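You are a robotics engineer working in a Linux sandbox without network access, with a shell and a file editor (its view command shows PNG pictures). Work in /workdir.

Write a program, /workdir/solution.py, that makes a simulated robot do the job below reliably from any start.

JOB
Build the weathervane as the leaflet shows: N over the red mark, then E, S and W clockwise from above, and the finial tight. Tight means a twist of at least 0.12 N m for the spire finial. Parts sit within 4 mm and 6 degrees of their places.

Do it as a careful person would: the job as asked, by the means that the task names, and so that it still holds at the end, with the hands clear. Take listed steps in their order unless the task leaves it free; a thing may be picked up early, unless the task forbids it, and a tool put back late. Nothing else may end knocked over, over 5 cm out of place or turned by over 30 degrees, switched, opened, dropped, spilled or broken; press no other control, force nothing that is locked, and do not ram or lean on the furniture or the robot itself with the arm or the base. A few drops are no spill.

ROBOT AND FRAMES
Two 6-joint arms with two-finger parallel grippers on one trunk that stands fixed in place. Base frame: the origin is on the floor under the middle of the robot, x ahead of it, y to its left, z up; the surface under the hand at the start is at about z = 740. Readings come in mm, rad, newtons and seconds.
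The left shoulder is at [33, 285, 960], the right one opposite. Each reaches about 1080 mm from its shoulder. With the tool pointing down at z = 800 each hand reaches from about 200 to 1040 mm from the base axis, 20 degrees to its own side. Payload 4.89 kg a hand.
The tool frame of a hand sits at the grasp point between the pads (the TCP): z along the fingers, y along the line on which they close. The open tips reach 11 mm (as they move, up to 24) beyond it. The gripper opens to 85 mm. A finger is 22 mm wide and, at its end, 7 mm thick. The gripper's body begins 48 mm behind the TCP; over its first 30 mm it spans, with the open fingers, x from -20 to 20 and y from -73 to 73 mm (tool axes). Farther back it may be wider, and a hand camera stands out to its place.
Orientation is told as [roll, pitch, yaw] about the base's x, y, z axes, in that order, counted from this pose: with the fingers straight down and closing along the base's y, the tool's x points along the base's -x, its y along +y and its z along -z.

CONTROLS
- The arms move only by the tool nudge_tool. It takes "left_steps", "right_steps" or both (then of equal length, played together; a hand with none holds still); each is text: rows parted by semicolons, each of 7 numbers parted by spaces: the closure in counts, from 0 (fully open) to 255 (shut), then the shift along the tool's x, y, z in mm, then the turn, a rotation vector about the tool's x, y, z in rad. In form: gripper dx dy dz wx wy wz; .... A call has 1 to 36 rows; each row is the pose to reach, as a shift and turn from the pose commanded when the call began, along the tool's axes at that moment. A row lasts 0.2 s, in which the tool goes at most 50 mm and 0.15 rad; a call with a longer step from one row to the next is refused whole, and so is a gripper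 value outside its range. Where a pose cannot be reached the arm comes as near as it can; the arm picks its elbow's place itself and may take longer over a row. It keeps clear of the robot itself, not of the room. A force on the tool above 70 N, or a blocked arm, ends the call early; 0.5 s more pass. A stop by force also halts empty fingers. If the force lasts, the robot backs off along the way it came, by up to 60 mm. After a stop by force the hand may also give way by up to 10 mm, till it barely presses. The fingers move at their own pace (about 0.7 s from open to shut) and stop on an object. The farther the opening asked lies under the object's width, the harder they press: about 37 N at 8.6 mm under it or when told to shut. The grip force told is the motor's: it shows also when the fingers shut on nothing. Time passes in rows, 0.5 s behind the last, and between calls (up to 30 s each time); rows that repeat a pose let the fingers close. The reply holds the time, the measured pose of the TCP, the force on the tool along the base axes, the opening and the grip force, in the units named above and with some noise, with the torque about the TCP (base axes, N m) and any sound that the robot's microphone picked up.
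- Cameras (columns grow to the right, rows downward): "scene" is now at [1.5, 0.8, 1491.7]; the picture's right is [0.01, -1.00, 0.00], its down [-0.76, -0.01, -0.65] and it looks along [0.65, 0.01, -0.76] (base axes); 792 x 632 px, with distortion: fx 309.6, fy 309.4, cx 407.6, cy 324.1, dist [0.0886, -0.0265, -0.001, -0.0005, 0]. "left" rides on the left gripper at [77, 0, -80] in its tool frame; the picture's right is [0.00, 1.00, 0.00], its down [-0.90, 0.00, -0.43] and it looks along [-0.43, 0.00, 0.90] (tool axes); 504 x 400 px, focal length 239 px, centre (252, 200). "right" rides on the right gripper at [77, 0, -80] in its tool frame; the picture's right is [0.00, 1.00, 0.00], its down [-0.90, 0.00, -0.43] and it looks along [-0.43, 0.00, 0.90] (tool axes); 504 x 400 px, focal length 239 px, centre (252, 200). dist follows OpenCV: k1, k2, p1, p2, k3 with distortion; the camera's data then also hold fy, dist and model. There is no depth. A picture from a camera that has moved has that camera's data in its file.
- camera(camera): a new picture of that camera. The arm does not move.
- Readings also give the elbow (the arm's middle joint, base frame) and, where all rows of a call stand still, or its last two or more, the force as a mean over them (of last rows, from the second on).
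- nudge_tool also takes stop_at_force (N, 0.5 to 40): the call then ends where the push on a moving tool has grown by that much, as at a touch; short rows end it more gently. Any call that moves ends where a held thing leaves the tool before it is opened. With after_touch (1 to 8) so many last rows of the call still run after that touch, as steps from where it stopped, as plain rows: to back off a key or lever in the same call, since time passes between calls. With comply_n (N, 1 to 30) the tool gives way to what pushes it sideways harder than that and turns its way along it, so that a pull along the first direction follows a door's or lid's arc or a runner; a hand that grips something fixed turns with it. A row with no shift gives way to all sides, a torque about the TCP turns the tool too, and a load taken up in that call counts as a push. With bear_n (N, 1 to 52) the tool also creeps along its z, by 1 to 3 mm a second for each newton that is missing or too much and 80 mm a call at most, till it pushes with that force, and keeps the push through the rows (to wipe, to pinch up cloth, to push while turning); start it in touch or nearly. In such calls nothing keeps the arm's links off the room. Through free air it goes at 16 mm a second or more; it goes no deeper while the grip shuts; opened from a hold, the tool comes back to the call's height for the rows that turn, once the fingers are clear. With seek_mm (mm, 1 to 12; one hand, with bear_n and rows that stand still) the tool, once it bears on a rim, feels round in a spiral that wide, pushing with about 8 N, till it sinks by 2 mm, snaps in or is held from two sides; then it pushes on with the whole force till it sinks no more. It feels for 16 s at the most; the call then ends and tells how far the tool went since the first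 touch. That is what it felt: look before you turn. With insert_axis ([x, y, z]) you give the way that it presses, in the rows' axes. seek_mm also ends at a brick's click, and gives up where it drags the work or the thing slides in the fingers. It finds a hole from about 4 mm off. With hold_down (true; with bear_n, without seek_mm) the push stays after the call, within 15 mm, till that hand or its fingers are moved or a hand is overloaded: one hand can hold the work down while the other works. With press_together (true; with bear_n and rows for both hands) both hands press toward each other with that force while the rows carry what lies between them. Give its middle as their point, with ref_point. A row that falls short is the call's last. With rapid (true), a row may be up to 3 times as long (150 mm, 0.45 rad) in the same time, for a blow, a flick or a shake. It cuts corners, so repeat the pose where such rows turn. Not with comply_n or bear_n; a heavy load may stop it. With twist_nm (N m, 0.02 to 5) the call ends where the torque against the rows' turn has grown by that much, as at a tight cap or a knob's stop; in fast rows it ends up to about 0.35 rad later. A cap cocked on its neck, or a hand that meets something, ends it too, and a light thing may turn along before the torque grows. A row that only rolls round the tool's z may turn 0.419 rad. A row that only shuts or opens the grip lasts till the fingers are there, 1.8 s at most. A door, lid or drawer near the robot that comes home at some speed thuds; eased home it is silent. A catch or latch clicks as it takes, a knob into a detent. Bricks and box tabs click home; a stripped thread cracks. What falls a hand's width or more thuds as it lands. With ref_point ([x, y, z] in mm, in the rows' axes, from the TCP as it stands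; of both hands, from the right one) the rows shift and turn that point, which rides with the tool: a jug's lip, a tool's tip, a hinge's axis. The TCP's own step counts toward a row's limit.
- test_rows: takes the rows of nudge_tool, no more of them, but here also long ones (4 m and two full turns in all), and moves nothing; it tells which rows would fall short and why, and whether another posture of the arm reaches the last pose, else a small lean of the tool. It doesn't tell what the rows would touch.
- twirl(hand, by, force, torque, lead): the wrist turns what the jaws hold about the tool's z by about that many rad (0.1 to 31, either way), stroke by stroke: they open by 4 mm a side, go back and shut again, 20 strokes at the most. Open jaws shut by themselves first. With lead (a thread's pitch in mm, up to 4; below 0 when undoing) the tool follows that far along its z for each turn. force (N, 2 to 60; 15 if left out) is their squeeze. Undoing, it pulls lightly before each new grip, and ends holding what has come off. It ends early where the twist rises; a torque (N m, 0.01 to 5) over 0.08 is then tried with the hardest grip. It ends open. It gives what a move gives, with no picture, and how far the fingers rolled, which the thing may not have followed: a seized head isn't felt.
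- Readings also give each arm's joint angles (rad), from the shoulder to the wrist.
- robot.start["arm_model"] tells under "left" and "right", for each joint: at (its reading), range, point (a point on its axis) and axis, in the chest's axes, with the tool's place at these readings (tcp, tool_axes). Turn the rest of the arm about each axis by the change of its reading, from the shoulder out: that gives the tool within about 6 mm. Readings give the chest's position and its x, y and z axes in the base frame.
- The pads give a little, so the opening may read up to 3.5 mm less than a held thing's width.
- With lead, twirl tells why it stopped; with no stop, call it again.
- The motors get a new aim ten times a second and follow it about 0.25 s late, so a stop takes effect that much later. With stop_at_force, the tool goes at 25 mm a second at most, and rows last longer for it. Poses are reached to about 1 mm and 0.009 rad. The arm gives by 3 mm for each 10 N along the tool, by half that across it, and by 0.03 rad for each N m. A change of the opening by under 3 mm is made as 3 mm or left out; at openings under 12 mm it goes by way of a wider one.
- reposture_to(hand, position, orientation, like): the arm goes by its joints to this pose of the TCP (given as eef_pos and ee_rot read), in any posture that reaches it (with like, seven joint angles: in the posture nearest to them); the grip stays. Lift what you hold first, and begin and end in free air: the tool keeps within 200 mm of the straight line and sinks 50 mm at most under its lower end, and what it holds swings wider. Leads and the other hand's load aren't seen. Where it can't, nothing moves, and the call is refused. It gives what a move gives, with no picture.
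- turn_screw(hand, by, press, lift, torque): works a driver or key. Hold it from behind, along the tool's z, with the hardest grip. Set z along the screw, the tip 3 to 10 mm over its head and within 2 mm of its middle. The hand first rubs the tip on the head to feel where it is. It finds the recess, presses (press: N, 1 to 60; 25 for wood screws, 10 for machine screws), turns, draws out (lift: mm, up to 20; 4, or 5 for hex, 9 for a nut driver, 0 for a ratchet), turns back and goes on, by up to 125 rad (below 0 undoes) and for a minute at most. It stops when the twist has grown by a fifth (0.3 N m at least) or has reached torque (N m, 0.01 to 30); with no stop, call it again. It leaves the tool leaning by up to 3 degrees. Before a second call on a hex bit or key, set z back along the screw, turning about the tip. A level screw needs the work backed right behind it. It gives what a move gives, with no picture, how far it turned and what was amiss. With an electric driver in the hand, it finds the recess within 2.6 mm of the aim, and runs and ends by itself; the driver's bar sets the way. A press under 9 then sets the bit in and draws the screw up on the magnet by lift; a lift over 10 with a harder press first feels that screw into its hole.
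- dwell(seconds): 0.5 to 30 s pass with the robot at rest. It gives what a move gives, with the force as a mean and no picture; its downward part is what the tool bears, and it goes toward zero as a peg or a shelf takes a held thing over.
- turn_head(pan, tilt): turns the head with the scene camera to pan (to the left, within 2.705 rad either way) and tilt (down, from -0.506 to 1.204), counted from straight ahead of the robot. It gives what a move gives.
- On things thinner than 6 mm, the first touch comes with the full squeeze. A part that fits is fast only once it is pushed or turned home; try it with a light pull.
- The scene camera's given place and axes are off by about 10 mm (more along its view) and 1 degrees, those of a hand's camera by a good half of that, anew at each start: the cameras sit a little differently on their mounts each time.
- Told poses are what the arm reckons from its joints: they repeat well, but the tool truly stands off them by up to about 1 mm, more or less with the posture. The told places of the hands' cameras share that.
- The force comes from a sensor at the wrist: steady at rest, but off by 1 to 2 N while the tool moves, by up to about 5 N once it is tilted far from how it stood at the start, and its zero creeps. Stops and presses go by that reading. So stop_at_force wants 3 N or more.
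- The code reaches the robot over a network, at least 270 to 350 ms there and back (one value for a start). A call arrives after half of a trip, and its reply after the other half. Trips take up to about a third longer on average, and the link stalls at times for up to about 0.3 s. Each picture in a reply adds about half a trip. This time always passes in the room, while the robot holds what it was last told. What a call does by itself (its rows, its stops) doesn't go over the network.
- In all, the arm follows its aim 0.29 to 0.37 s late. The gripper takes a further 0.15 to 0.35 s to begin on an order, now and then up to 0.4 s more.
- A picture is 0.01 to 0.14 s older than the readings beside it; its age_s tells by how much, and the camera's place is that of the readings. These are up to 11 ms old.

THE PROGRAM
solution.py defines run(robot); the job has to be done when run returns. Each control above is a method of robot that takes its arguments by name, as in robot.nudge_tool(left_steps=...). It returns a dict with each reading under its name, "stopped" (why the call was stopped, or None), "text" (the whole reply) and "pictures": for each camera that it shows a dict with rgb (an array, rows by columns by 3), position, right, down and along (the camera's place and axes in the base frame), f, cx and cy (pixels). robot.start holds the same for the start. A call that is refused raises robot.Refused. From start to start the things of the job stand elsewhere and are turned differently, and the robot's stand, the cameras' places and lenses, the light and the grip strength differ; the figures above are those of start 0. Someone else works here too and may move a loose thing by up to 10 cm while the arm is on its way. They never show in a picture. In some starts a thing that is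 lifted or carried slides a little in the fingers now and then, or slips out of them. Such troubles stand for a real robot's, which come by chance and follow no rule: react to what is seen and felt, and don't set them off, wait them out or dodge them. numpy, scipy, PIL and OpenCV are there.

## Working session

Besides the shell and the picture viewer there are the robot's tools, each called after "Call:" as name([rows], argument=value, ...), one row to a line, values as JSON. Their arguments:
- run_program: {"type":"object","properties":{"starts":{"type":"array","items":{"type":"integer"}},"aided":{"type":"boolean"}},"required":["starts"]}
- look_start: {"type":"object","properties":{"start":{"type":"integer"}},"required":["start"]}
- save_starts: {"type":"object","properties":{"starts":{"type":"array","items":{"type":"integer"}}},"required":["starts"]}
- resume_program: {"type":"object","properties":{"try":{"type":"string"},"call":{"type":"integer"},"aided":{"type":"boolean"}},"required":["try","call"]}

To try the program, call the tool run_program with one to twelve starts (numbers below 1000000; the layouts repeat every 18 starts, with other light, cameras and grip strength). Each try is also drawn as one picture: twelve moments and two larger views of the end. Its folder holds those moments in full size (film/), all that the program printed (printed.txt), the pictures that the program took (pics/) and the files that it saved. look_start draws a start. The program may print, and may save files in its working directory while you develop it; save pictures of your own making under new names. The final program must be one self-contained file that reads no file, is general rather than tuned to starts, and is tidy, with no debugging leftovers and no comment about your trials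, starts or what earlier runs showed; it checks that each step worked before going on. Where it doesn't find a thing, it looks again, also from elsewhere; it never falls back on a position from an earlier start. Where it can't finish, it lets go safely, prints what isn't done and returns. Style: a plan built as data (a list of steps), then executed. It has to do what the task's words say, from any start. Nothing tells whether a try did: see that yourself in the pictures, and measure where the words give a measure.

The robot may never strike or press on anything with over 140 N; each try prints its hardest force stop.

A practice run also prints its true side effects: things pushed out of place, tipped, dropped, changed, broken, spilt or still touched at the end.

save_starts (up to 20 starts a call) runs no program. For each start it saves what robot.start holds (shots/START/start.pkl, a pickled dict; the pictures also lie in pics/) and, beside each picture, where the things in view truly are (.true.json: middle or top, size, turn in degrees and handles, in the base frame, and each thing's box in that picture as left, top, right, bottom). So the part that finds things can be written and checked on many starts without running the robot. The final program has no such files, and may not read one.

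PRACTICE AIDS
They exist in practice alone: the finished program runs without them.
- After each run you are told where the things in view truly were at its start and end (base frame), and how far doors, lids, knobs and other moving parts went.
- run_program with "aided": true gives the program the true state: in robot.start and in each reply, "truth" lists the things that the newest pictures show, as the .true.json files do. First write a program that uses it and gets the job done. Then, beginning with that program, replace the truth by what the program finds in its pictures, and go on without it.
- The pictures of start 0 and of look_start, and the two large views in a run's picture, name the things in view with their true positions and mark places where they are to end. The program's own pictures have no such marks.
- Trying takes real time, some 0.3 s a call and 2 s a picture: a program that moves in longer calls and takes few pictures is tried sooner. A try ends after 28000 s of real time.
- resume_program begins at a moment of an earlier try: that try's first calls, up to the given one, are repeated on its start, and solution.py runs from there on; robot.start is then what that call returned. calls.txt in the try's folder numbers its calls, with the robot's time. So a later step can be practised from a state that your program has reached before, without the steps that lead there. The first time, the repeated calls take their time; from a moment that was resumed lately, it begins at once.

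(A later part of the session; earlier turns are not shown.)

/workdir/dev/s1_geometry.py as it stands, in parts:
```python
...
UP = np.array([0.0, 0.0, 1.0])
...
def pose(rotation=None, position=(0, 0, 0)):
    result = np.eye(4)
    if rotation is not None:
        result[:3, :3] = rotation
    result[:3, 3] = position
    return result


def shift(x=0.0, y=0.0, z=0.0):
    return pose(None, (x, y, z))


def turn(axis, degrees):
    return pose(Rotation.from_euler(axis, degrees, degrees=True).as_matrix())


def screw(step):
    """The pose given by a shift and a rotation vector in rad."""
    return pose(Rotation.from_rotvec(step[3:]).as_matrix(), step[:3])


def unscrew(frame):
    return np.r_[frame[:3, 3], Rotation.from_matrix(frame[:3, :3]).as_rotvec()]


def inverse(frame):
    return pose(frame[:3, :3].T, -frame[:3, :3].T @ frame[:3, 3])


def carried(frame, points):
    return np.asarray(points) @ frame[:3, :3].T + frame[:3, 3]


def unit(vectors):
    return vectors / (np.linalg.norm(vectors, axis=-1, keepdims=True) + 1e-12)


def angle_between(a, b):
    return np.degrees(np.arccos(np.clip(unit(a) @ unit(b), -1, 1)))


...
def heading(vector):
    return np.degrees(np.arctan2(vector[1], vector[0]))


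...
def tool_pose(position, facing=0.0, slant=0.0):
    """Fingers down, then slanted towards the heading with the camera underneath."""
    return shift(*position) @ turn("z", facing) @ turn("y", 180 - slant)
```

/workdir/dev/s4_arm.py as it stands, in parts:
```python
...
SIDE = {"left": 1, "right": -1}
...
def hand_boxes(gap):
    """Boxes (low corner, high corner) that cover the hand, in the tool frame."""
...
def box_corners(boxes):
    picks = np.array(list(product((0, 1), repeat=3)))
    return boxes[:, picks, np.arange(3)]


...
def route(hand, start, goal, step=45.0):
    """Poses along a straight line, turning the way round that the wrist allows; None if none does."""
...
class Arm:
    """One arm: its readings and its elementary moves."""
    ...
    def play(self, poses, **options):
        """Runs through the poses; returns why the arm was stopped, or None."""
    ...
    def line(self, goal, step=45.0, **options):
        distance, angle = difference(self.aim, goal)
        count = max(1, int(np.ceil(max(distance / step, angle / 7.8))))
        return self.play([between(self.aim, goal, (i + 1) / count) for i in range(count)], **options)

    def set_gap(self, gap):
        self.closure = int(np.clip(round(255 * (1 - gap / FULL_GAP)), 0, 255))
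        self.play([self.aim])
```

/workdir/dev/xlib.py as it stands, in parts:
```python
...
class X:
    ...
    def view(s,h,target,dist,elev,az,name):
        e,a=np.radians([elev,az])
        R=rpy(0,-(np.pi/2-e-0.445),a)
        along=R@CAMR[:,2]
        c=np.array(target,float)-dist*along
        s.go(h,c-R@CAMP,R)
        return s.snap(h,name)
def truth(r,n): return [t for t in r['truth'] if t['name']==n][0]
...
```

View /tmp/a.png

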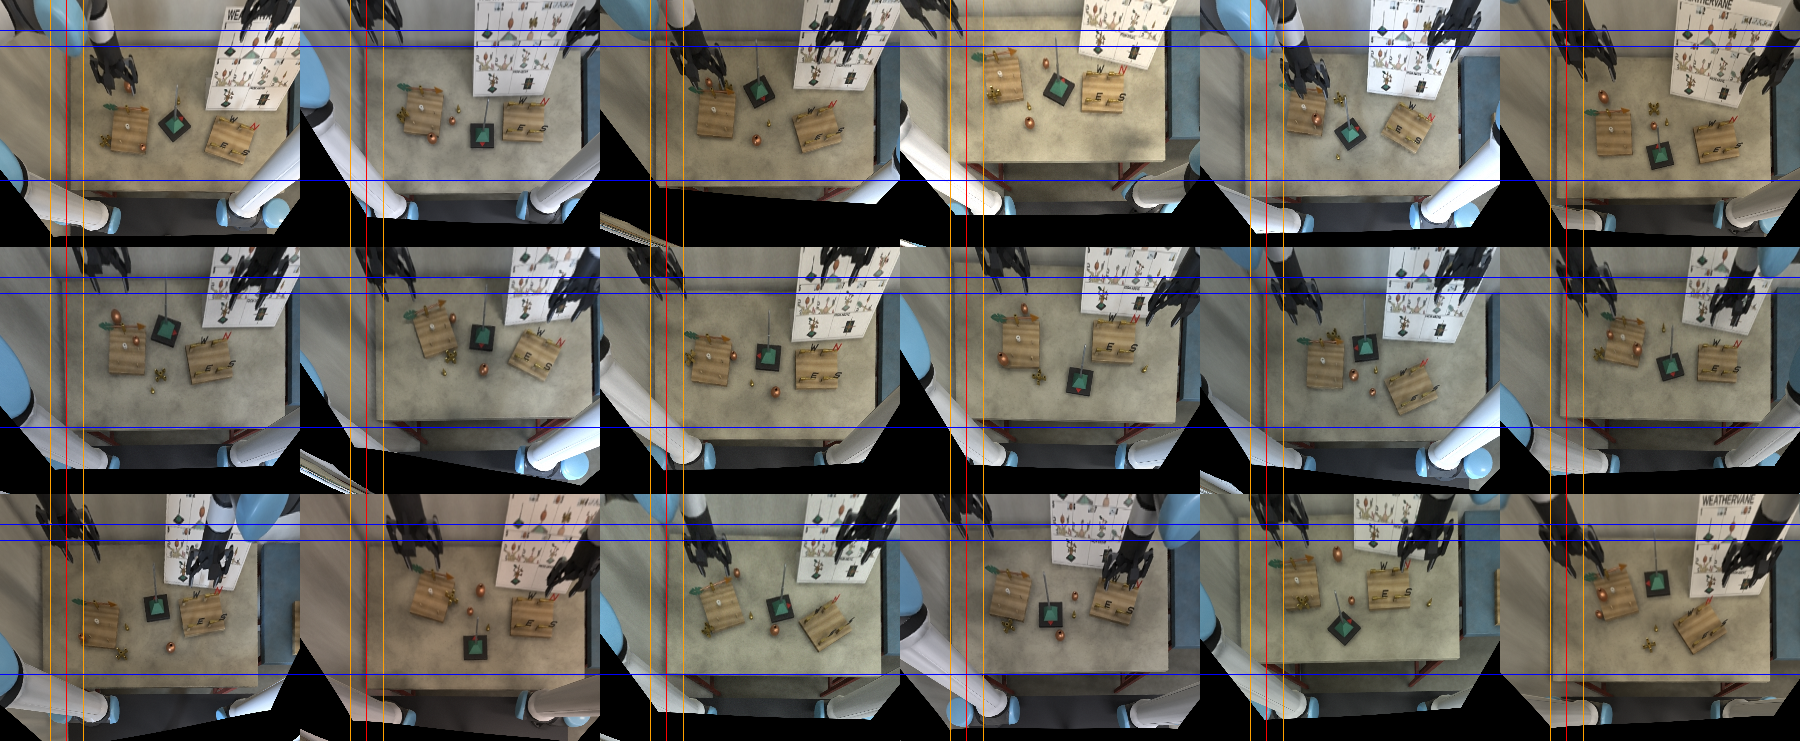

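```bash
cd /workdir
cd dev; cat > s2_shapes.py <<'E'
# ---------------------------------------------------------------- shapes

class Solid:
    """A convex piece of one paint. The dark floor of a hole opens along `facing`."""

    def __init__(self, points, paint, facing=None):
        self.points = np.asarray(points, float)
        self.paint = paint
        self.facing = facing
        self.hull = ConvexHull(self.points)
        self.planes = np.unique(self.hull.equations.round(5), axis=0)
        self.middle = self.points.mean(0)
        self.radius = np.linalg.norm(self.points - self.middle, axis=1).max()

    def placed(self, frame):
        facing = None if self.facing is None else frame[:3, :3] @ self.facing
        return Solid(carried(frame, self.points), self.paint, facing)

    def shows(self, eye):
        return self.facing is None or unit(eye - self.middle) @ self.facing > 0.6

    def entry(self, eye, rays):
        """The distance along each unit ray to the solid; infinite where the ray misses."""
        distance = np.full(len(rays), np.inf)
        near = np.linalg.norm(np.cross(rays, self.middle - eye), axis=1) < self.radius
        if near.any() and self.shows(eye):
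            slope = rays[near] @ self.planes[:, :3].T
            cut = -(self.planes @ np.r_[eye, 1]) / np.where(slope == 0, 1e-12, slope)
            first = np.where(slope < 0, cut, 0).max(1)
            last = np.where(slope >= 0, cut, np.inf).min(1)
            sunk = 0 if self.facing is None else 6
            distance[near] = np.where(first < last, first - sunk, np.inf)
        return distance

    def surface(self, spacing):
        points = []
        for a, b, c in self.points[self.hull.simplices]:
            n = int(max(np.linalg.norm(d) for d in (a - b, b - c, c - a)) / spacing * 1.5) + 1
            u, v = np.triu_indices(n + 1)
            points.append(a + np.outer(u / n, b - c) + np.outer(v / n, c - a))
        points = np.vstack(points)
        return points[np.unique(np.floor(points / spacing), axis=0, return_index=True)[1]]


class Shape:
    """A thing's solids, with its origin at the middle of its seating face and z up."""

    def __init__(self, solids, spacing=2.5):
        self.solids = solids
        self.spacing = spacing
        self.points = np.vstack([s.points for s in solids])
        self.boxes = np.array([(s.points.min(0), s.points.max(0)) for s in solids])

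    @cached_property
    def surface(self):
        return np.vstack([s.surface(self.spacing) for s in self.solids if s.facing is None])


def box(xs, ys, zs, paint, facing=None):
    return Solid(list(product(xs, ys, zs)), paint, facing)


def square(half, zs, paint, facing=None):
    return box((-half, half), (-half, half), zs, paint, facing)


def lathe(profile, paint, facing=None, sides=24):
    """A solid of revolution about z, from (radius, height) pairs."""
    angles = np.arange(sides) * 2 * np.pi / sides
    return Solid([(r * np.cos(a), r * np.sin(a), z) for r, z in profile for a in angles], paint, facing)


def post(radius, zs, paint, facing=None):
    return lathe([(radius, z) for z in zs], paint, facing)


def rod(radius, xs, z, paint):
    return post(radius, xs, paint).placed(shift(z=z) @ turn("y", 90))


def plate(outline, half, paint):
    """An upright sheet, from the (x, z) corners of its outline."""
    return Solid([(x, y, z) for x, z in outline for y in (-half, half)], paint)


def strokes(line, width, half, paint):
    """The upright sheets that draw a polyline of (x, z) points."""
    sheets = []
    for a, b in zip(np.array(line[:-1], float), np.array(line[1:], float)):
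        side = unit(b - a)[::-1] * (width / 2, -width / 2)
        sheets.append(plate([a - side, a + side, b - side, b + side], half, paint))
    return sheets


def globe(radius, height, bore, sunk):
    rim = np.arcsin(height / 2 / radius)
    profile = [(radius * np.cos(a), height / 2 + radius * np.sin(a)) for a in np.linspace(-rim, rim, 15)]
    return Shape([lathe(profile, "copper", sides=32),
                  post(bore, (height - sunk - 0.1, height - sunk), "dark", UP),
                  post(bore, (sunk, sunk + 0.1), "dark", -UP)])


E
cat > s3_vision.py <<'E'
# ---------------------------------------------------------------- pictures

class View:
    """A picture of a hand camera, with the hand's pose and opening at that moment."""

    def __init__(self, picture, camera, gap):
        self.rgb = picture["rgb"]
        self.told = pose(np.c_[picture["right"], picture["down"], picture["along"]], picture["position"])
        self.focal = picture["f"]
        self.centre = np.array([picture["cx"], picture["cy"]]) - 0.5
        self.camera = camera
        self.gap = gap

    @property
    def frame(self):
        return self.told @ self.camera.correction

    @property
    def tool(self):
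        return self.told @ inverse(MOUNT)

    def project(self, local):
        """Pixels of points in the camera's frame."""
        return local[..., :2] / np.maximum(local[..., 2:], 5) * self.focal + self.centre

    def pixels(self, points):
        return self.project(carried(inverse(self.frame), points))

    def rays(self, pixels):
        local = np.c_[(np.atleast_2d(pixels) - self.centre) / self.focal, np.ones(len(np.atleast_2d(pixels)))]
        return unit(local) @ self.frame[:3, :3].T

    @cached_property
    def smooth(self):
        return cv2.GaussianBlur(self.rgb.astype(np.float32), (0, 0), 0.6)


MOUNT = shift(77, 0, -80.4) @ turn("y", -25.49) @ turn("z", 90)


class Camera:
    def __init__(self):
        self.correction = np.eye(4)


def sample(image, pixels):
    return cv2.remap(image, pixels.astype(np.float32), None, cv2.INTER_CUBIC, borderMode=cv2.BORDER_REPLICATE)


def cast(view, scene, pixels):
    """For each pixel the distance to the first solid of the scene, and that solid."""
    rays = view.rays(pixels)
    depth, first = np.full(len(rays), np.inf), np.full(len(rays), None)
    for shape, frame in scene:
        eye, local = carried(inverse(frame), view.frame[:3, 3]), rays @ frame[:3, :3]
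        for solid in shape.solids:
            entry = solid.entry(eye, local)
            first[entry < depth] = solid
            depth = np.minimum(depth, entry)
    return depth, first


Outline = namedtuple("Outline", "points pixels normals solids beyond where")


def outline(view, shape, frame, others=(), spacing=2.0):
    """Visible points of the shape's outlines, with their outward normals in the picture."""
    to_camera = inverse(view.frame) @ frame
    eye = inverse(to_camera)[:3, 3]
    points, normals, solids, where = [], [], [], []
    for k, solid in enumerate(shape.solids):
        local = carried(to_camera, solid.points)
        if local[:, 2].min() < 10 or not solid.shows(eye):
            continue
        pixels = view.project(local)
        a = cv2.convexHull(pixels.astype(np.float32), returnPoints=False)[:, 0]
        b = np.roll(a, -1)
        lengths = np.linalg.norm(pixels[b] - pixels[a], axis=1)
        ends = np.cumsum(lengths)
        marks = np.arange(spacing / 2, ends[-1], max(spacing, ends[-1] / 250))
        edge = np.searchsorted(ends, marks)
        share = ((ends[edge] - marks) / lengths[edge])[:, None]
        points.append(solid.points[a[edge]] * share + solid.points[b[edge]] * (1 - share))
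        normals.append(unit(pixels[b[edge]] - pixels[a[edge]])[:, ::-1] * (1, -1))
        solids += [solid] * len(edge)
        where.append(np.c_[np.full(len(edge), k), a[edge], b[edge], share])
    if not solids:
        return None
    points, normals, solids, where = np.vstack(points), np.vstack(normals), np.array(solids), np.vstack(where)
    pixels = view.project(carried(to_camera, points))
    scene = [(shape, frame), (hand_shape(round(view.gap)), view.tool), *others]
    inner = cast(view, scene, pixels - 0.4 * normals)[1]
    depth, beyond = cast(view, scene, pixels + 2 * normals)
    beyond = np.array([s.paint if s else "" for s in beyond])
    holes = np.array([s.facing is not None for s in solids])
    keep = (inner == solids) & (beyond != [s.paint for s in solids])
    keep &= holes | (depth > np.linalg.norm(points - eye, axis=1) - 6)
    keep &= ((pixels > 3) & (pixels < np.array(view.rgb.shape[1::-1]) - 4)).all(1)
    return Outline(points[keep], pixels[keep], normals[keep], solids[keep], beyond[keep], where[keep]) if keep.any() else None


_HANDS = {}
def hand_shape(gap):
    if gap not in _HANDS:
        boxes = np.delete(hand_boxes(gap), (3, 4, 5), axis=0)
        _HANDS[gap] = Shape([Solid(c, "hand") for c in box_corners(boxes)])
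    return _HANDS[gap]


E
cat > common.py <<'E'
import pickle,sys,os
D_='/workdir/dev/'
exec(''.join(open(D_+f).read() for f in ('s1_geometry.py','s2_shapes.py','s3_vision.py','s4_arm.py')))
np.set_printoptions(precision=2,suppress=True,linewidth=170)
def load(path):
    D=pickle.load(open(path,'rb')); cams={h:Camera() for h in SIDE}; out=[]
    for p in D:
        v=View(p,cams[p['hand']],p['gap']); v.tag=p['tag']; v.hand=p['hand']; v.truth=p.get('truth'); v.read=p['tool']; out.append(v)
    return out,cams
def overlay(v,scene,sc=4,crop=None,pad=12,size=None,draw=True):
    Os=[outline(v,s,f,[x for x in scene if x[0] is not s],1.0) for s,f in scene]; Os=[o for o in Os if o]
    P=np.vstack([o.pixels for o in Os]) if Os else np.array([[252,200.]])
    if crop is None:
        c=(P.min(0)+P.max(0))/2; r=(P.max(0)-P.min(0)).max()/2+pad; crop=np.r_[c-r,c+r]
    if size: sc=size/(crop[2]-crop[0])
    W,H=int(round((crop[2]-crop[0])*sc)),int(round((crop[3]-crop[1])*sc))
    M=np.array([[-sc,0,crop[2]*sc],[0,-sc,crop[3]*sc]],float)
    im=cv2.warpAffine(v.rgb[:,:,::-1].copy(),M,(W,H),flags=cv2.INTER_CUBIC)
    if draw:
      for q in P@M[:,:2].T+M[:,2]: cv2.circle(im,(int(round(q[0])),int(round(q[1]))),0 if sc<3 else 1,(255,255,0),-1)
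    return im
def sheet(ims,cols,out='/tmp/a.png'):
    H=max(i.shape[0] for i in ims);W=max(i.shape[1] for i in ims)
    ims=[np.pad(i,((0,H-i.shape[0]),(0,W-i.shape[1]),(0,0))) for i in ims]
    while len(ims)%cols: ims.append(ims[0]*0)
    cv2.imwrite(out,np.vstack([np.hstack(ims[i:i+cols]) for i in range(0,len(ims),cols)]))
def grad_match(v,o,R):
    s=np.arange(-R-1,R+1.01,0.5); c=sample(v.smooth,o.pixels[:,None]+o.normals[:,None]*s[:,None])
    d=c[:,2:]-c[:,:-2]; dm=d.mean(2,keepdims=True); g=np.sqrt((dm[...,0]**2+4*((d-dm)**2).sum(2))); s=s[1:-1]
    k=1+(g*np.exp(-(s/R)**2/1.5))[:,1:-1].argmax(1); i=np.arange(len(k))
    for _ in range(2): k=np.clip(k+(g[i,k+1]>g[i,k])*1-(g[i,k-1]>g[i,k])*1,1,len(s)-2)
    a,b,cc=g[i,k-1],g[i,k],g[i,k+1]
    return s[k]+0.25*np.clip((a-cc)/np.minimum(a-2*b+cc,-1e-6),-2,2), np.clip(b/8,0,1)**2
def pfit(make,par,groups,free_mount=False,radii=(10,6,4,3,2,2),fixed=(),sig=(50,50,50,.5,.5,.5),match=None,verbose=True):
    """groups: list of [views,pose]; fits shape params, poses and optionally camera mounts"""
    names=[k for k in par if k not in fixed]; par=dict(par); par0=dict(par)
    cams=list({id(v.camera):v.camera for g in groups for v in g[0]}.values()) if free_mount else []
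    n=len(names)+6*len(groups)+6*len(cams); g0=[g[1].copy() for g in groups]
    for R in radii:
        sh=make(par); dsh=[make({**par,k:par[k]+0.01}) for k in names]; Js=[];rs=[];ws=[]
        for gi,g in enumerate(groups):
            for v in g[0]:
                o=outline(v,sh,g[1],g[2] if len(g)>2 else ())
                if not o: continue
                r,w=(match or grad_match)(v,o,R); Tc=inverse(v.frame)@g[1]; X=carried(Tc,o.points)
                gc=np.c_[o.normals,-(o.normals*X[:,:2]).sum(1)/X[:,2]]*v.focal/X[:,2:]; go=gc@Tc[:3,:3]
                J=np.zeros((len(r),n)); j=len(names)+6*gi; J[:,j:j+6]=np.c_[go,np.cross(o.points,go)]
                for ki,d in enumerate(dsh):
                    off=np.r_[0,np.cumsum([len(s.points) for s in d.solids])][o.where[:,0].astype(int)]
                    P=d.points[off+o.where[:,1].astype(int)]*o.where[:,3:]+d.points[off+o.where[:,2].astype(int)]*(1-o.where[:,3:])
                    J[:,ki]=((P-o.points)*go).sum(1)*100
                if cams: j=len(names)+6*len(groups)+6*cams.index(v.camera); J[:,j:j+6]=-np.c_[gc,np.cross(X,gc)]
                Js.append(J);rs.append(r);ws.append(w)
        J,r,w=np.vstack(Js),np.concatenate(rs),np.concatenate(ws)
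        pr=np.r_[[1/1.0]*len(names),list(1/np.array(sig))*len(groups),[1/5,1/5,1/5,100,100,100]*len(cams)]
        cur=np.concatenate([[par[k]-par0[k] for k in names]]+[unscrew(inverse(a)@g[1]) for a,g in zip(g0,groups)]+[unscrew(c.correction) for c in cams])
        d=np.zeros(n)
        for _ in range(6):
            W=w/(1+((r-J@d)/(R/4))**2); d=np.linalg.solve(J.T@(J*W[:,None])+np.diag(pr**2),J.T@(W*r)-pr**2*cur)
        if R<=4:
            for ki,k in enumerate(names): par[k]+=d[ki]
        for gi,g in enumerate(groups): j=len(names)+6*gi; g[1]=g[1]@screw(d[j:j+6])
        for ci,c in enumerate(cams): j=len(names)+6*len(groups)+6*ci; c.correction=c.correction@screw(d[j:j+6])
    e=(r-J@d)[w>0.5]
    if verbose: print('n',len(e),'mad %.2f'%(1.48*np.median(abs(e))),'inl %.2f'%np.mean(abs(e)<1),{k:round(float(x),2) for k,x in par.items()})
    return par
def tpose(t,cz,cx=0): return shift(*t['centre'])@turn('z',t['yaw'])@shift(-cx,0,-cz)
E
cat > /tmp/t.py <<'E'
exec(open('/workdir/dev/common.py').read())
def foot(p):
    return Shape([Solid([(x*h,y*h,z) for h,z in ((70,0),(70,p['pz']-p['ch']),(70-p['ch'],p['pz'])) for x in (-1,1) for y in (-1,1)],'dark'),
      Solid([(x*h,y*h,z) for h,z in ((p['b'],p['pz']),(p['t'],p['tz'])) for x in (-1,1) for y in (-1,1)],'green'),
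      Solid([(x,y,z) for x,y in ((p['r0'],p['rw']),(p['r0'],-p['rw']),(p['r1'],0)) for z in (p['pz'],p['pz']+0.5)],'red'),
      square(p['sq'],(p['tz'],p['sz']),'steel'),post(p['mr'],(p['sz'],211),'steel'),lathe([(p['th'],211),(p['th'],p['top']-1),(p['th']-1,p['top'])],'steel')])
par=dict(pz=12,ch=1.5,b=42,t=14,tz=50,r0=45,r1=66,rw=13,sq=4,sz=128,mr=3.8,th=3,top=219)
G=[];allv=[]
for s in (0,6):
    V,cams=load(f'/workdir/runs/005_start{s}/data.pkl'); allv.append(V)
    for h in SIDE: G.append([[v for v in V if v.tag=='foot' and v.hand==h],tpose(V[0].truth['weathervane foot'],110)])
par=pfit(foot,par,G,True,radii=(16,12,8,6,4,4,3,3,2,2,2),sig=(50,50,50,.002,.002,.5))
for g in G: print(unscrew(g[0][0].camera.correction)*[1,1,1,57.3,57.3,57.3],g[1][:3,3],heading(g[1][:3,0]),g[0][0].truth['weathervane foot']['centre'])
sheet([overlay(v,[(foot(par),G[0][1])],size=500) for v in G[0][0]],3)
E
python3 /tmp/t.py
```

```text
n 11568 mad 0.21 inl 0.95 {'pz': 12.73, 'ch': 1.59, 'b': 40.41, 't': 12.11, 'tz': 48.8, 'r0': 42.58, 'r1': 68.06, 'rw': 18.09, 'sq': 4.52, 'sz': 125.17, 'mr': 3.97, 'th': 2.74, 'top': 218.41}
[ 1.92  4.14  6.12  0.29  0.25 -0.39] [609.7  -29.74 741.66] -49.439641367887354 [608.0, -29.0, 850.0]
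[ 0.59 -1.12 -5.63  0.19  0.04  0.27] [607.49 -28.12 741.69] -49.45600261879533 [608.0, -29.0, 850.0]
[-2.11 -1.08 -5.02 -0.14  0.62  0.16] [828.47   0.19 741.9 ] -109.9018821411172 [829.0, -1.0, 850.0]
[-7.65  3.73 -7.27  0.21  0.14  0.29] [828.36  -2.05 740.69] -109.7209385627564 [829.0, -1.0, 850.0]
```

View /tmp/a.png

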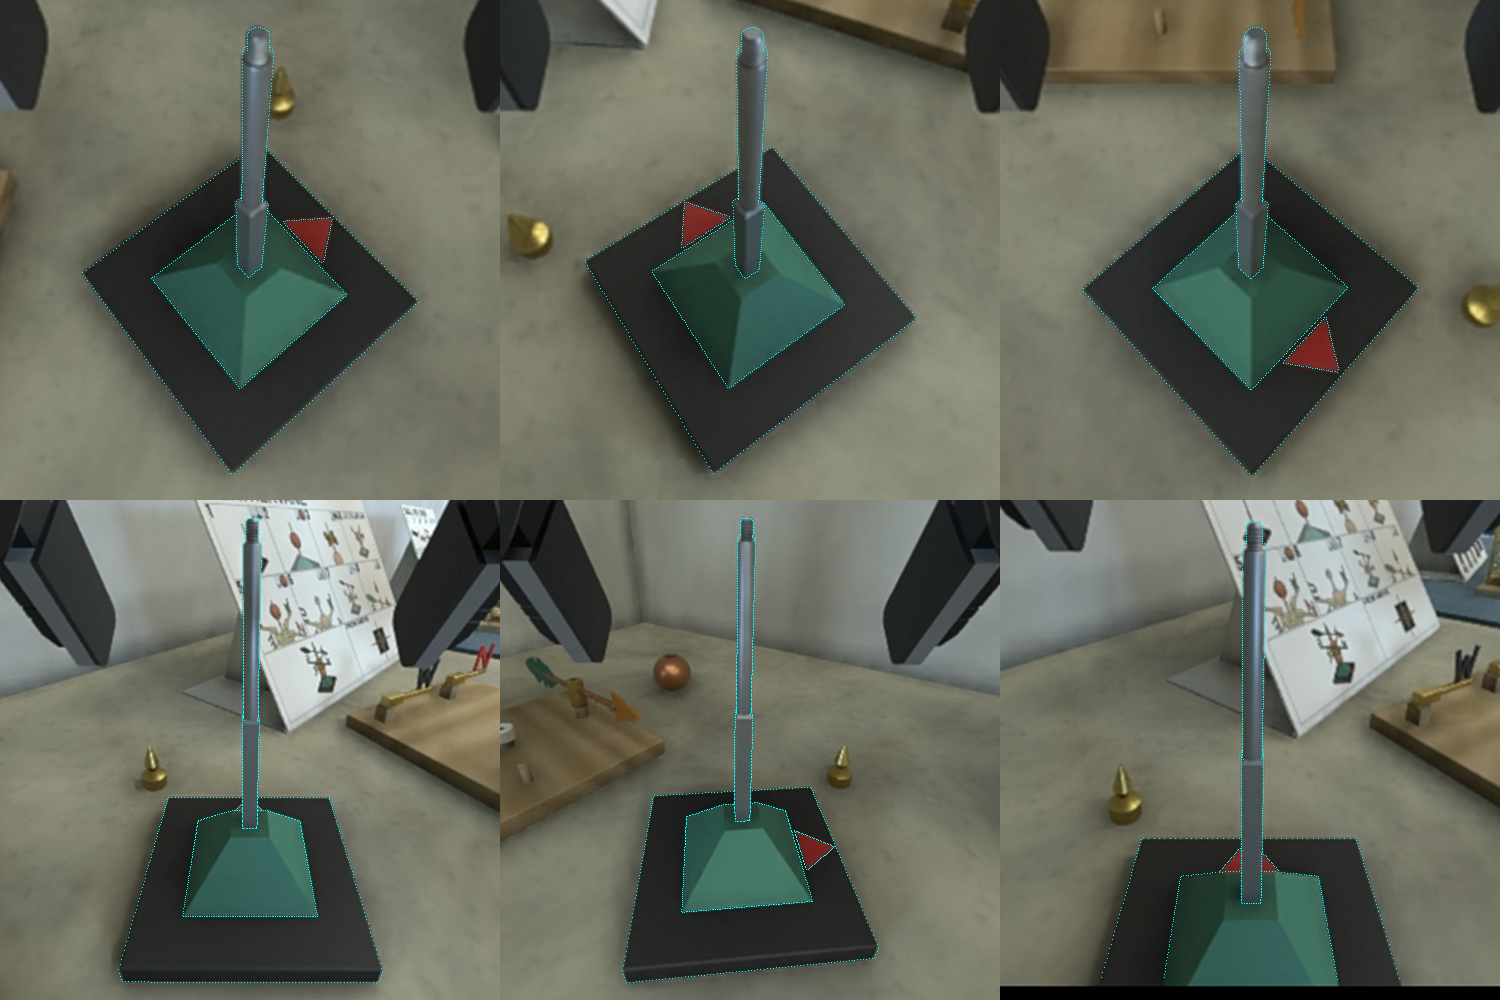

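```bash
cd /workdir/dev; cat > /tmp/foot.py <<'E'
def foot(p):
    return Shape([Solid([(x*h,y*h,z) for h,z in ((70-p['c0'],0),(70,p['c0']),(70,p['pz']-p['ch']),(70-p['ch'],p['pz'])) for x in (-1,1) for y in (-1,1)],'dark'),
      Solid([(x*h,y*h,z) for h,z in ((p['b'],p['pz']),(p['t'],p['tz'])) for x in (-1,1) for y in (-1,1)],'green'),
      Solid([(x,y,z) for x,y in ((p['r0'],p['rw']),(p['r0'],-p['rw']),(p['r1'],0)) for z in (p['pz'],p['pz']+0.5)],'red'),
      square(p['sq'],(p['tz'],p['sz']),'steel'),post(p['mr'],(p['sz'],p['sh']),'steel'),lathe([(p['th'],p['sh']),(p['th'],p['top']-1),(p['th']-1,p['top'])],'steel')])
par0=dict(pz=14,c0=1.5,ch=1.5,b=40,t=12,tz=50,r0=42.5,r1=68,rw=18,sq=4.5,sz=126,mr=4,th=3,sh=211,top=219)
E
cat > /tmp/t.py <<'E'
exec(open('/workdir/dev/common.py').read()); exec(open('/tmp/foot.py').read())
for mode in (0,1,-1):
  G=[];allv={}
  for s in (0,6):
    V,cams=load(f'/workdir/runs/005_start{s}/data.pkl'); allv[s]=cams
    for v in V: v.told[:3,3]+=mode*(v.read[:3,3]-v.tool[:3,3])
    for h in SIDE: G.append([[v for v in V if v.tag=='foot' and v.hand==h],tpose(V[0].truth['weathervane foot'],110)])
  par=pfit(foot,par0,G,True,radii=(16,12,8,6,4,3,3,2,2),sig=(50,50,50,.002,.002,.5))
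  for g in G: print(unscrew(g[0][0].camera.correction)*[1,1,1,57.3,57.3,57.3],g[1][:3,3],'%.2f'%heading(g[1][:3,0]),g[0][0].truth['weathervane foot']['centre'])
  pickle.dump({s:{h:c.correction for h,c in cs.items()} for s,cs in allv.items()},open(f'/tmp/cal{mode}.pkl','wb'))
E
python3 /tmp/t.py
```

```text
n 11566 mad 0.20 inl 0.95 {'pz': 14.02, 'c0': 1.5, 'ch': 1.72, 'b': 40.38, 't': 12.06, 'tz': 50.09, 'r0': 42.47, 'r1': 67.99, 'rw': 18.23, 'sq': 4.52, 'sz': 126.03, 'mr': 3.97, 'th': 2.75, 'sh': 210.39, 'top': 219.47}
[ 1.93  4.12  6.33  0.29  0.25 -0.39] [609.7  -29.75 740.42] -49.44 [608.0, -29.0, 850.0]
[ 0.59 -1.12 -5.4   0.2   0.04  0.27] [607.49 -28.11 740.48] -49.45 [608.0, -29.0, 850.0]
[-2.05 -1.04 -4.82 -0.14  0.61  0.16] [828.47   0.19 740.75] -109.91 [829.0, -1.0, 850.0]
[-7.61  3.74 -7.04  0.22  0.14  0.29] [828.37  -2.05 739.5 ] -109.73 [829.0, -1.0, 850.0]
n 11577 mad 0.22 inl 0.95 {'pz': 14.01, 'c0': 1.43, 'ch': 1.65, 'b': 40.4, 't': 12.12, 'tz': 50.1, 'r0': 42.47, 'r1': 68.04, 'rw': 18.29, 'sq': 4.52, 'sz': 126.02, 'mr': 3.95, 'th': 2.74, 'sh': 210.42, 'top': 219.53}
[ 1.92  3.7   7.21  0.28  0.24 -0.26] [608.3  -29.22 739.5 ] -49.55 [608.0, -29.0, 850.0]
[ 0.31 -1.06 -4.92  0.24  0.08  0.31] [607.74 -29.06 739.87] -49.42 [608.0, -29.0, 850.0]
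[-2.54 -1.89 -4.3  -0.24  0.76  0.09] [829.38  -0.84 739.96] -109.77 [829.0, -1.0, 850.0]
[-7.63  3.48 -6.99  0.16  0.19  0.25] [828.31  -1.15 739.38] -109.67 [829.0, -1.0, 850.0]
n 11566 mad 0.31 inl 0.93 {'pz': 14.01, 'c0': 1.46, 'ch': 1.74, 'b': 40.37, 't': 12.04, 'tz': 50.14, 'r0': 42.47, 'r1': 68.05, 'rw': 18.27, 'sq': 4.53, 'sz': 126.04, 'mr': 3.98, 'th': 2.7, 'sh': 210.44, 'top': 219.41}
[ 1.69  4.35  5.27  0.25  0.33 -0.55] [611.03 -30.32 741.44] -49.25 [608.0, -29.0, 850.0]
[ 0.55 -0.96 -6.11  0.15  0.03  0.29] [607.32 -27.13 741.24] -49.50 [608.0, -29.0, 850.0]
[-1.51 -0.11 -5.44 -0.02  0.46  0.2 ] [827.57   1.21 741.55] -110.04 [829.0, -1.0, 850.0]
[-7.66  3.86 -7.17  0.26  0.09  0.35] [828.42  -2.94 739.54] -109.78 [829.0, -1.0, 850.0]
```

```bash
cd /workdir/dev; cat >> common.py <<'E'
def loadcal(s):
    V,cams=load(f'/workdir/runs/005_start{s}/data.pkl'); cal=pickle.load(open('/tmp/cal1.pkl','rb'))[s]
    for h in cams: cams[h].correction=cal[h]
    for v in V: v.told[:3,3]+=v.read[:3,3]-v.tool[:3,3]
    return V
def rectify(v,frame,xs,zs,sc,grid=10):
    X,Z=np.meshgrid(np.arange(xs[0],xs[1],1/sc),np.arange(zs[1],zs[0],-1/sc))
    im=sample(v.rgb[:,:,::-1].copy(),v.pixels(carried(frame,np.stack([X,X*0,Z],-1))))
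    for x in range(-200,201,grid):
        for z in range(-200,201,grid): cv2.circle(im,(int((x-xs[0])*sc),int((zs[1]-z)*sc)),3 if x%50==0 and z%50==0 else 1,(255,255,0),-1)
    return im
E
cat > /tmp/t.py <<'E'
exec(open('/workdir/dev/common.py').read())
V={s:loadcal(s) for s in (0,6)}
def grp(s,n,cz,cx=0): return [[v for v in V[s] if v.tag==n],tpose(V[s][0].truth[n],cz,cx)]
ims=[]
def do(make,par,G,**k):
    p=pfit(make,par,G,radii=(6,4,4,3,3,2,2,2),**k)
    for g in G: print('   ',g[1][:3,3],'%.1f'%heading(g[1][:3,0]),'tilt %.1f'%angle_between(g[1][:3,2],UP))
    ims.extend(overlay(v,[(make(p),G[0][1])],size=380,pad=5) for v in G[0][0]); return p
flat=(5,5,2,.002,.002,.1)
do(lambda p:globe(p['r'],p['h'],p['b'],p['s']),dict(r=28,h=52,b=7,s=2.5),[grp(0,'large globe',26)],sig=flat)
do(lambda p:globe(p['r'],p['h'],p['b'],p['s']),dict(r=20,h=36,b=4.7,s=2.5),[grp(0,'small globe',18),grp(6,'small globe',18)],sig=flat)
def hub(p):
    arm=[box((0,p['o']),(-p['sw'],p['sw']),(0,p['sh']),'brass'),square(p['w'],(0,p['h']),'brass').placed(shift(p['o'])),square(p['hw'],(p['h']-p['s']-.1,p['h']-p['s']),'dark',UP).placed(shift(p['o']))]
    return Shape([post(p['r'],(0,26),'brass'),square(p['cw'],(25.9,26),'dark',UP)]+[s.placed(turn('z',a)) for a in (0,90,180,270) for s in arm])
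do(hub,dict(o=31.5,sw=3.5,sh=12,w=7,h=20,hw=4,s=2,r=12,cw=4.8),[grp(6,'compass hub',13)],sig=flat)
def fin(p): return Shape([lathe([(p['r'],0),(p['r'],p['h1']),(p['n'],p['h2'])],'brass'),lathe([(p['n2'],p['h2']),(p['r2'],p['h3']),(0.8,44)],'brass')])
do(fin,dict(r=11.5,h1=12,n=4,h2=18,n2=3,r2=7,h3=25),[grp(0,'spire finial',22),grp(6,'spire finial',22)],sig=flat)
do(lambda p:Shape([post(p['r'],(0,p['h']),'white')]),dict(r=11,h=12),[grp(0,'nylon bearing ring',6),grp(6,'nylon bearing ring',6)],sig=flat)
sheet(ims,4)
ims=[]
for n,cx in (('north arm',36),('east arm',36),('south arm',36),('west arm',38)):
    g=grp(6,n,13,cx); ims.append(rectify(g[0][1],g[1],(-20,90),(-20,60),6))
g=grp(6,'wind arrow',25); a=rectify(g[0][1],g[1],(-135,135),(-10,55),4.88)
sheet([np.hstack(ims[:2]),np.hstack(ims[2:])],1,'/tmp/b.png'); b=cv2.imread('/tmp/b.png'); cv2.imwrite('/tmp/b.png',np.vstack([b[:,:1318],a[:,:1318]]))
E
python3 /tmp/t.py
```

```text
n 354 mad 0.33 inl 0.99 {'r': 27.94, 'h': 51.98, 'b': 6.64, 's': 1.84}
    [813.93 239.57 740.01] -81.9 tilt 0.0
n 466 mad 0.41 inl 0.94 {'r': 19.64, 'h': 35.64, 'b': 4.16, 's': 2.63}
    [457.1  151.94 758.24] 139.0 tilt 0.0
    [748.13 167.61 758.29] -173.2 tilt 0.0
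n 655 mad 0.58 inl 0.88 {'o': 32.18, 'sw': 3.57, 'sh': 13.66, 'w': 6.54, 'h': 20.58, 'hw': 3.19, 's': 1.32, 'r': 12.06, 'cw': 4.45}
    [576.64  34.52 740.37] -128.7 tilt 0.0
n 327 mad 0.43 inl 0.91 {'r': 11.27, 'h1': 12.17, 'n': 4.0, 'h2': 17.77, 'n2': 3.38, 'r2': 7.34, 'h3': 24.4}
    [743.86 -49.69 740.38] -117.4 tilt 0.0
    [486.98  82.78 740.14] 13.4 tilt 0.0
n 240 mad 0.34 inl 0.94 {'r': 10.91, 'h': 11.81}
    [577.28 241.82 767.82] -97.3 tilt 0.0
    [721.75 231.16 768.14] -91.9 tilt 0.0
```

View /tmp/a.png

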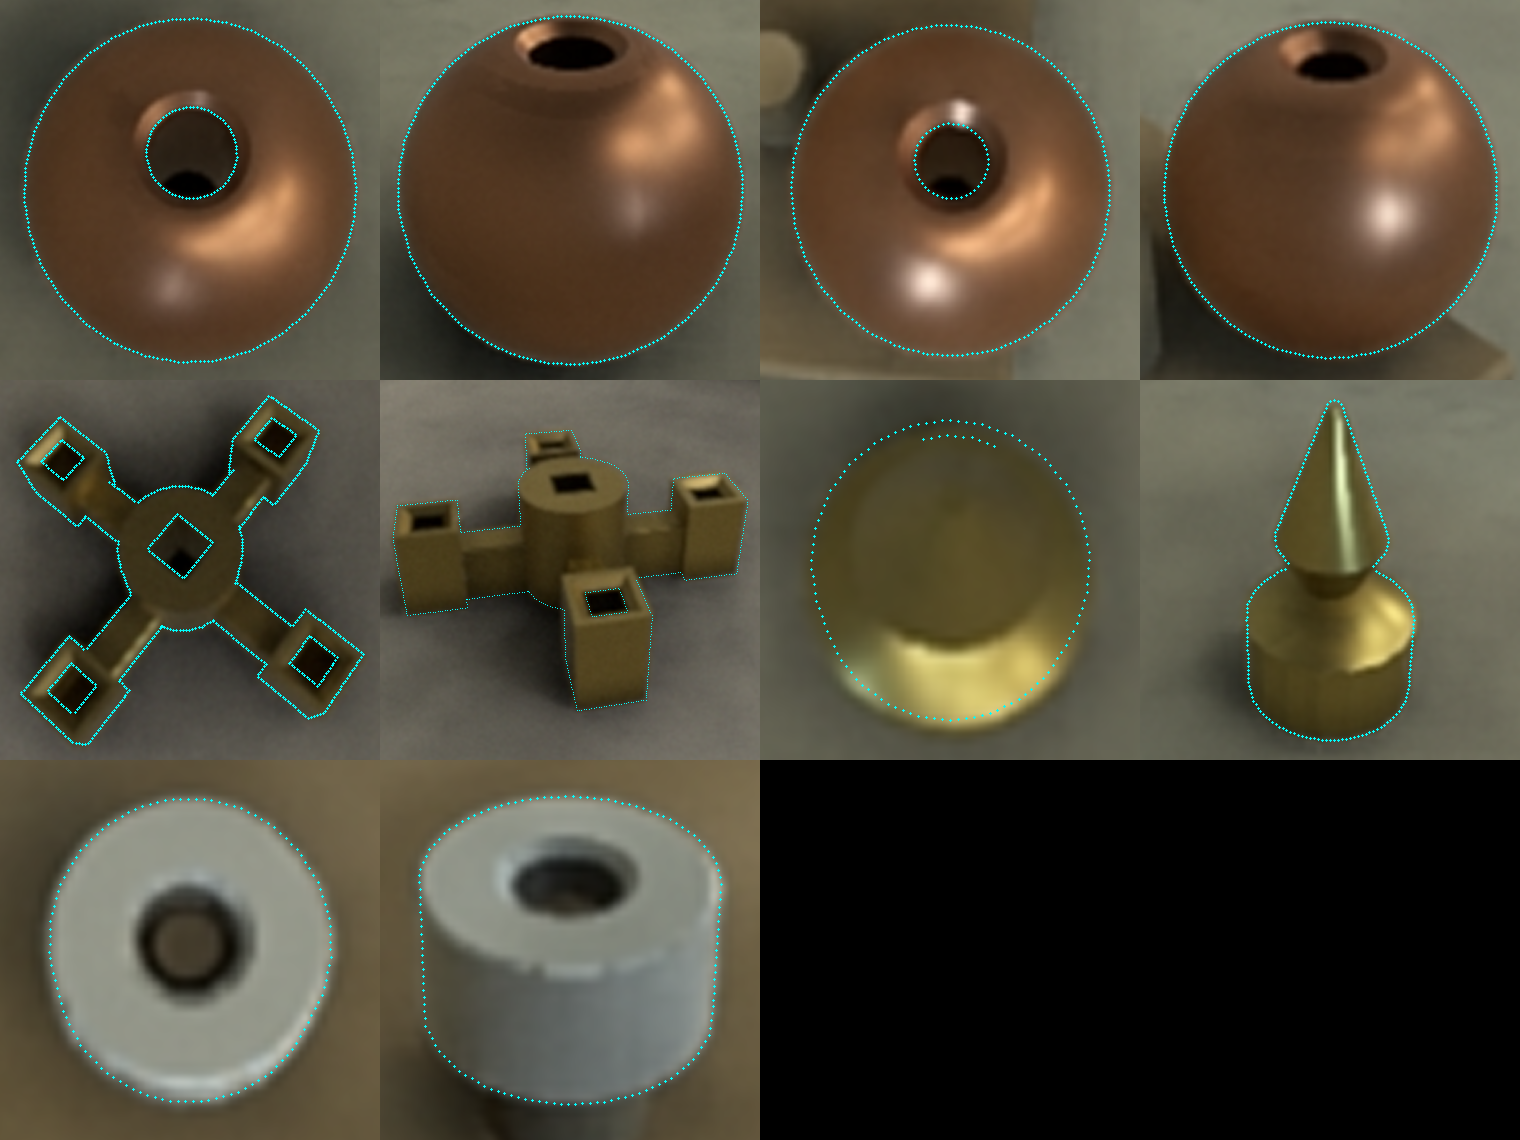

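View /tmp/b.png

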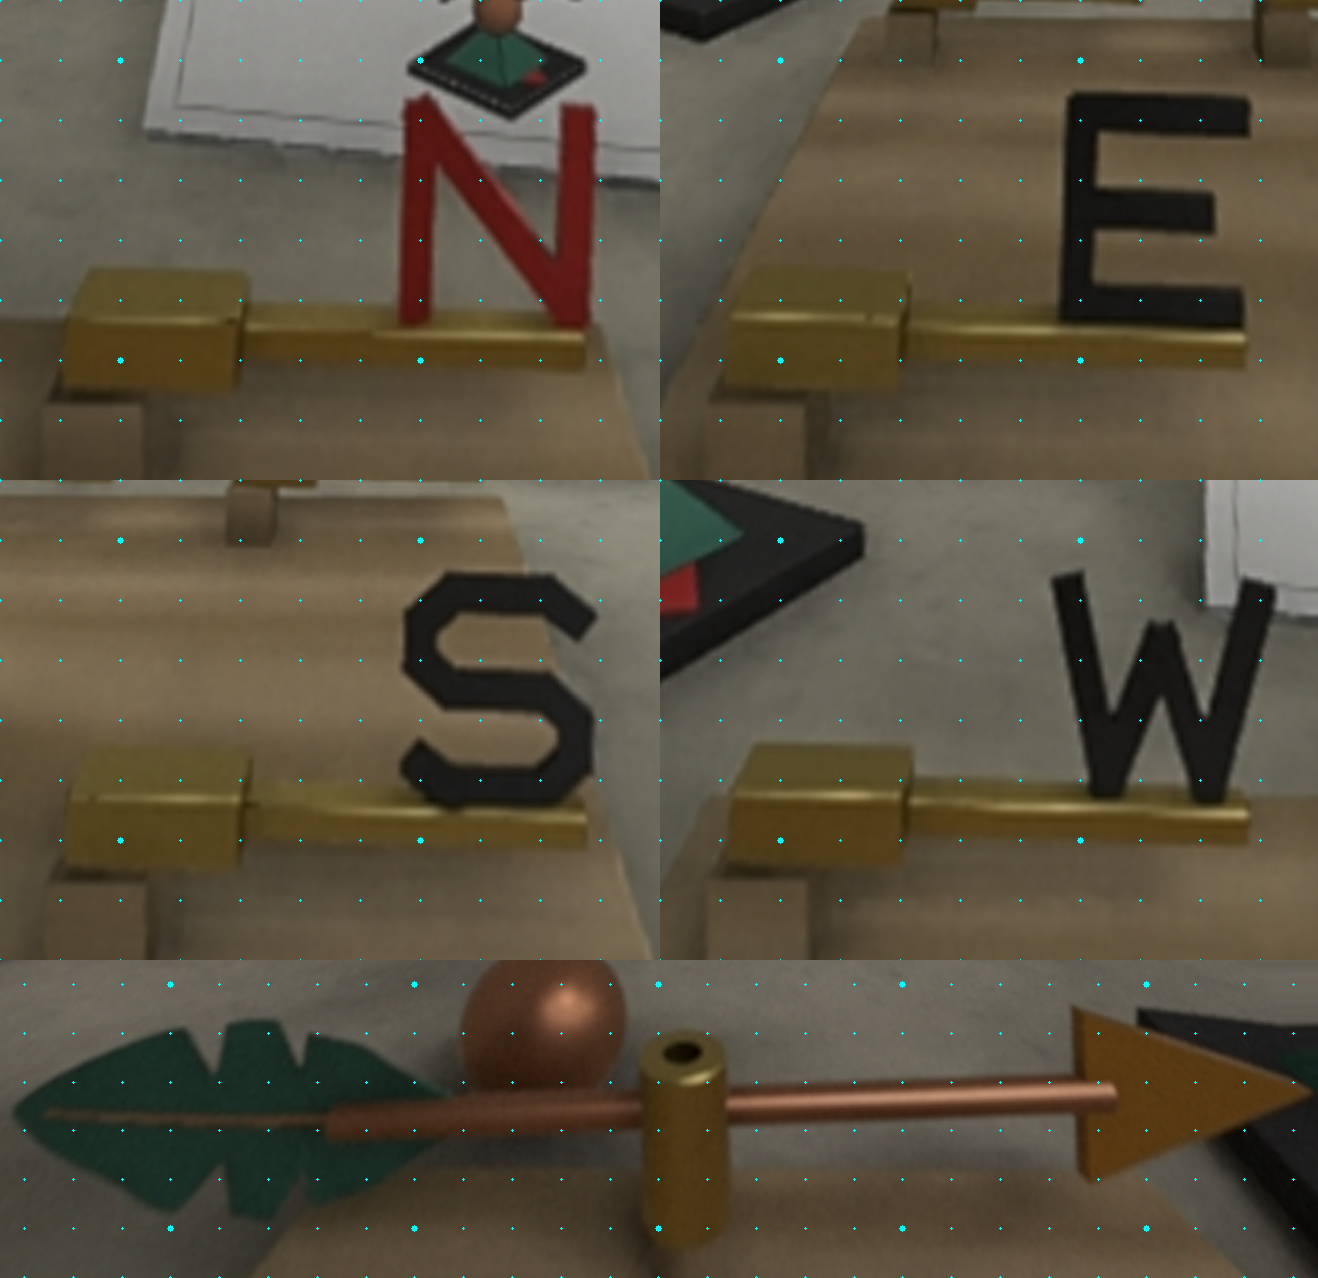

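```bash
cd /workdir/dev && cat > e4.py <<'E'
import pickle
def view_pose(target,dist,facing,slant,dip=12):
    T=tool_pose((0,0,0),facing,slant); d=np.radians(dip)
    return shift(*(np.array(target)-carried(T,np.array([77,0,-80.4])+dist*np.array([-np.sin(d),0,np.cos(d)]))))@T
def run(robot):
    np.set_printoptions(precision=2,suppress=True)
    A={h:Arm(robot,h) for h in SIDE}; out=[]
    def go(h,T,step=45):
        s=A[h].play(route(h,A[h].aim,T,step))
        if s: print(h,s)
    def snap(h,tag):
        p=dict(robot.camera(camera=h)['pictures'][h]); p.update(tag=tag,hand=h,tool=A[h].tool,gap=A[h].gap,tools={k:a.tool for k,a in A.items()}); out.append(p)
    def park(h): go(h,tool_pose((430,430*SIDE[h],1100)))
    park('left');park('right')
    a=A['left']
    for T in (tool_pose((600,200,1050),-40,40),tool_pose((700,100,1000),30,0)):
        go('left',T)
        for k in range(3): print('settle',unscrew(inverse(a.aim)@a.tool)*[1,1,1,1e3,1e3,1e3]); a.play([a.aim])
        for k in range(4):
            a.play([a.aim@inverse(a.tool)@T]); print('fix',unscrew(inverse(T)@a.tool)*[1,1,1,1e3,1e3,1e3])
    park('left')
    C=np.array([600,0,1060.])
    def show(h,name,p,yaw,op,side):
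        o='left' if h=='right' else 'right'; s=SIDE[h]; a=A[h]; p=np.array(p,float)
        go(h,tool_pose((p[0],p[1],1060),yaw)); a.set_gap(op); go(h,tool_pose(p+[0,0,50],yaw)); go(h,tool_pose(p,yaw),12)
        a.set_gap(0); print(name,a.gap,a.readings[h+'_grip_force']); go(h,tool_pose(p+[0,0,40],yaw),8); go(h,tool_pose((p[0],p[1],1060),yaw)); snap(h,name+'_own')
        go(h,tool_pose(C,side)); go(o,view_pose(C-[0,0,25],150,60*s,85,0)); snap(o,name+'_side')
        go(h,tool_pose(C+[0,15*s,-10],-110*s,45)); snap(o,name+'_under'); park(o)
        go(h,tool_pose((p[0],p[1],1060),yaw)); go(h,tool_pose(p+[0,0,40],yaw)); go(h,tool_pose(p+[0,0,.5],yaw),6); a.set_gap(op); go(h,tool_pose((p[0],p[1],1060),yaw)); park(h)
    d=np.array([np.cos(np.radians(-80)),np.sin(np.radians(-80)),0])
    show('right','east',np.array([566,-203,795])-26*d,100,35,30)
    show('left','fin',[487,82,766],0,45,-30)
    show('left','small',[748.3,167.5,783],90,60,-30)
    show('left','ring',[722,231,790],0,45,-30)
    show('left','arrow',[807.7,232,805],87,45,-30)
    pickle.dump(out,open('data.pkl','wb'))
E
cat s1_geometry.py s4_arm.py e4.py > ../solution.py
```

```text
(no output)
```

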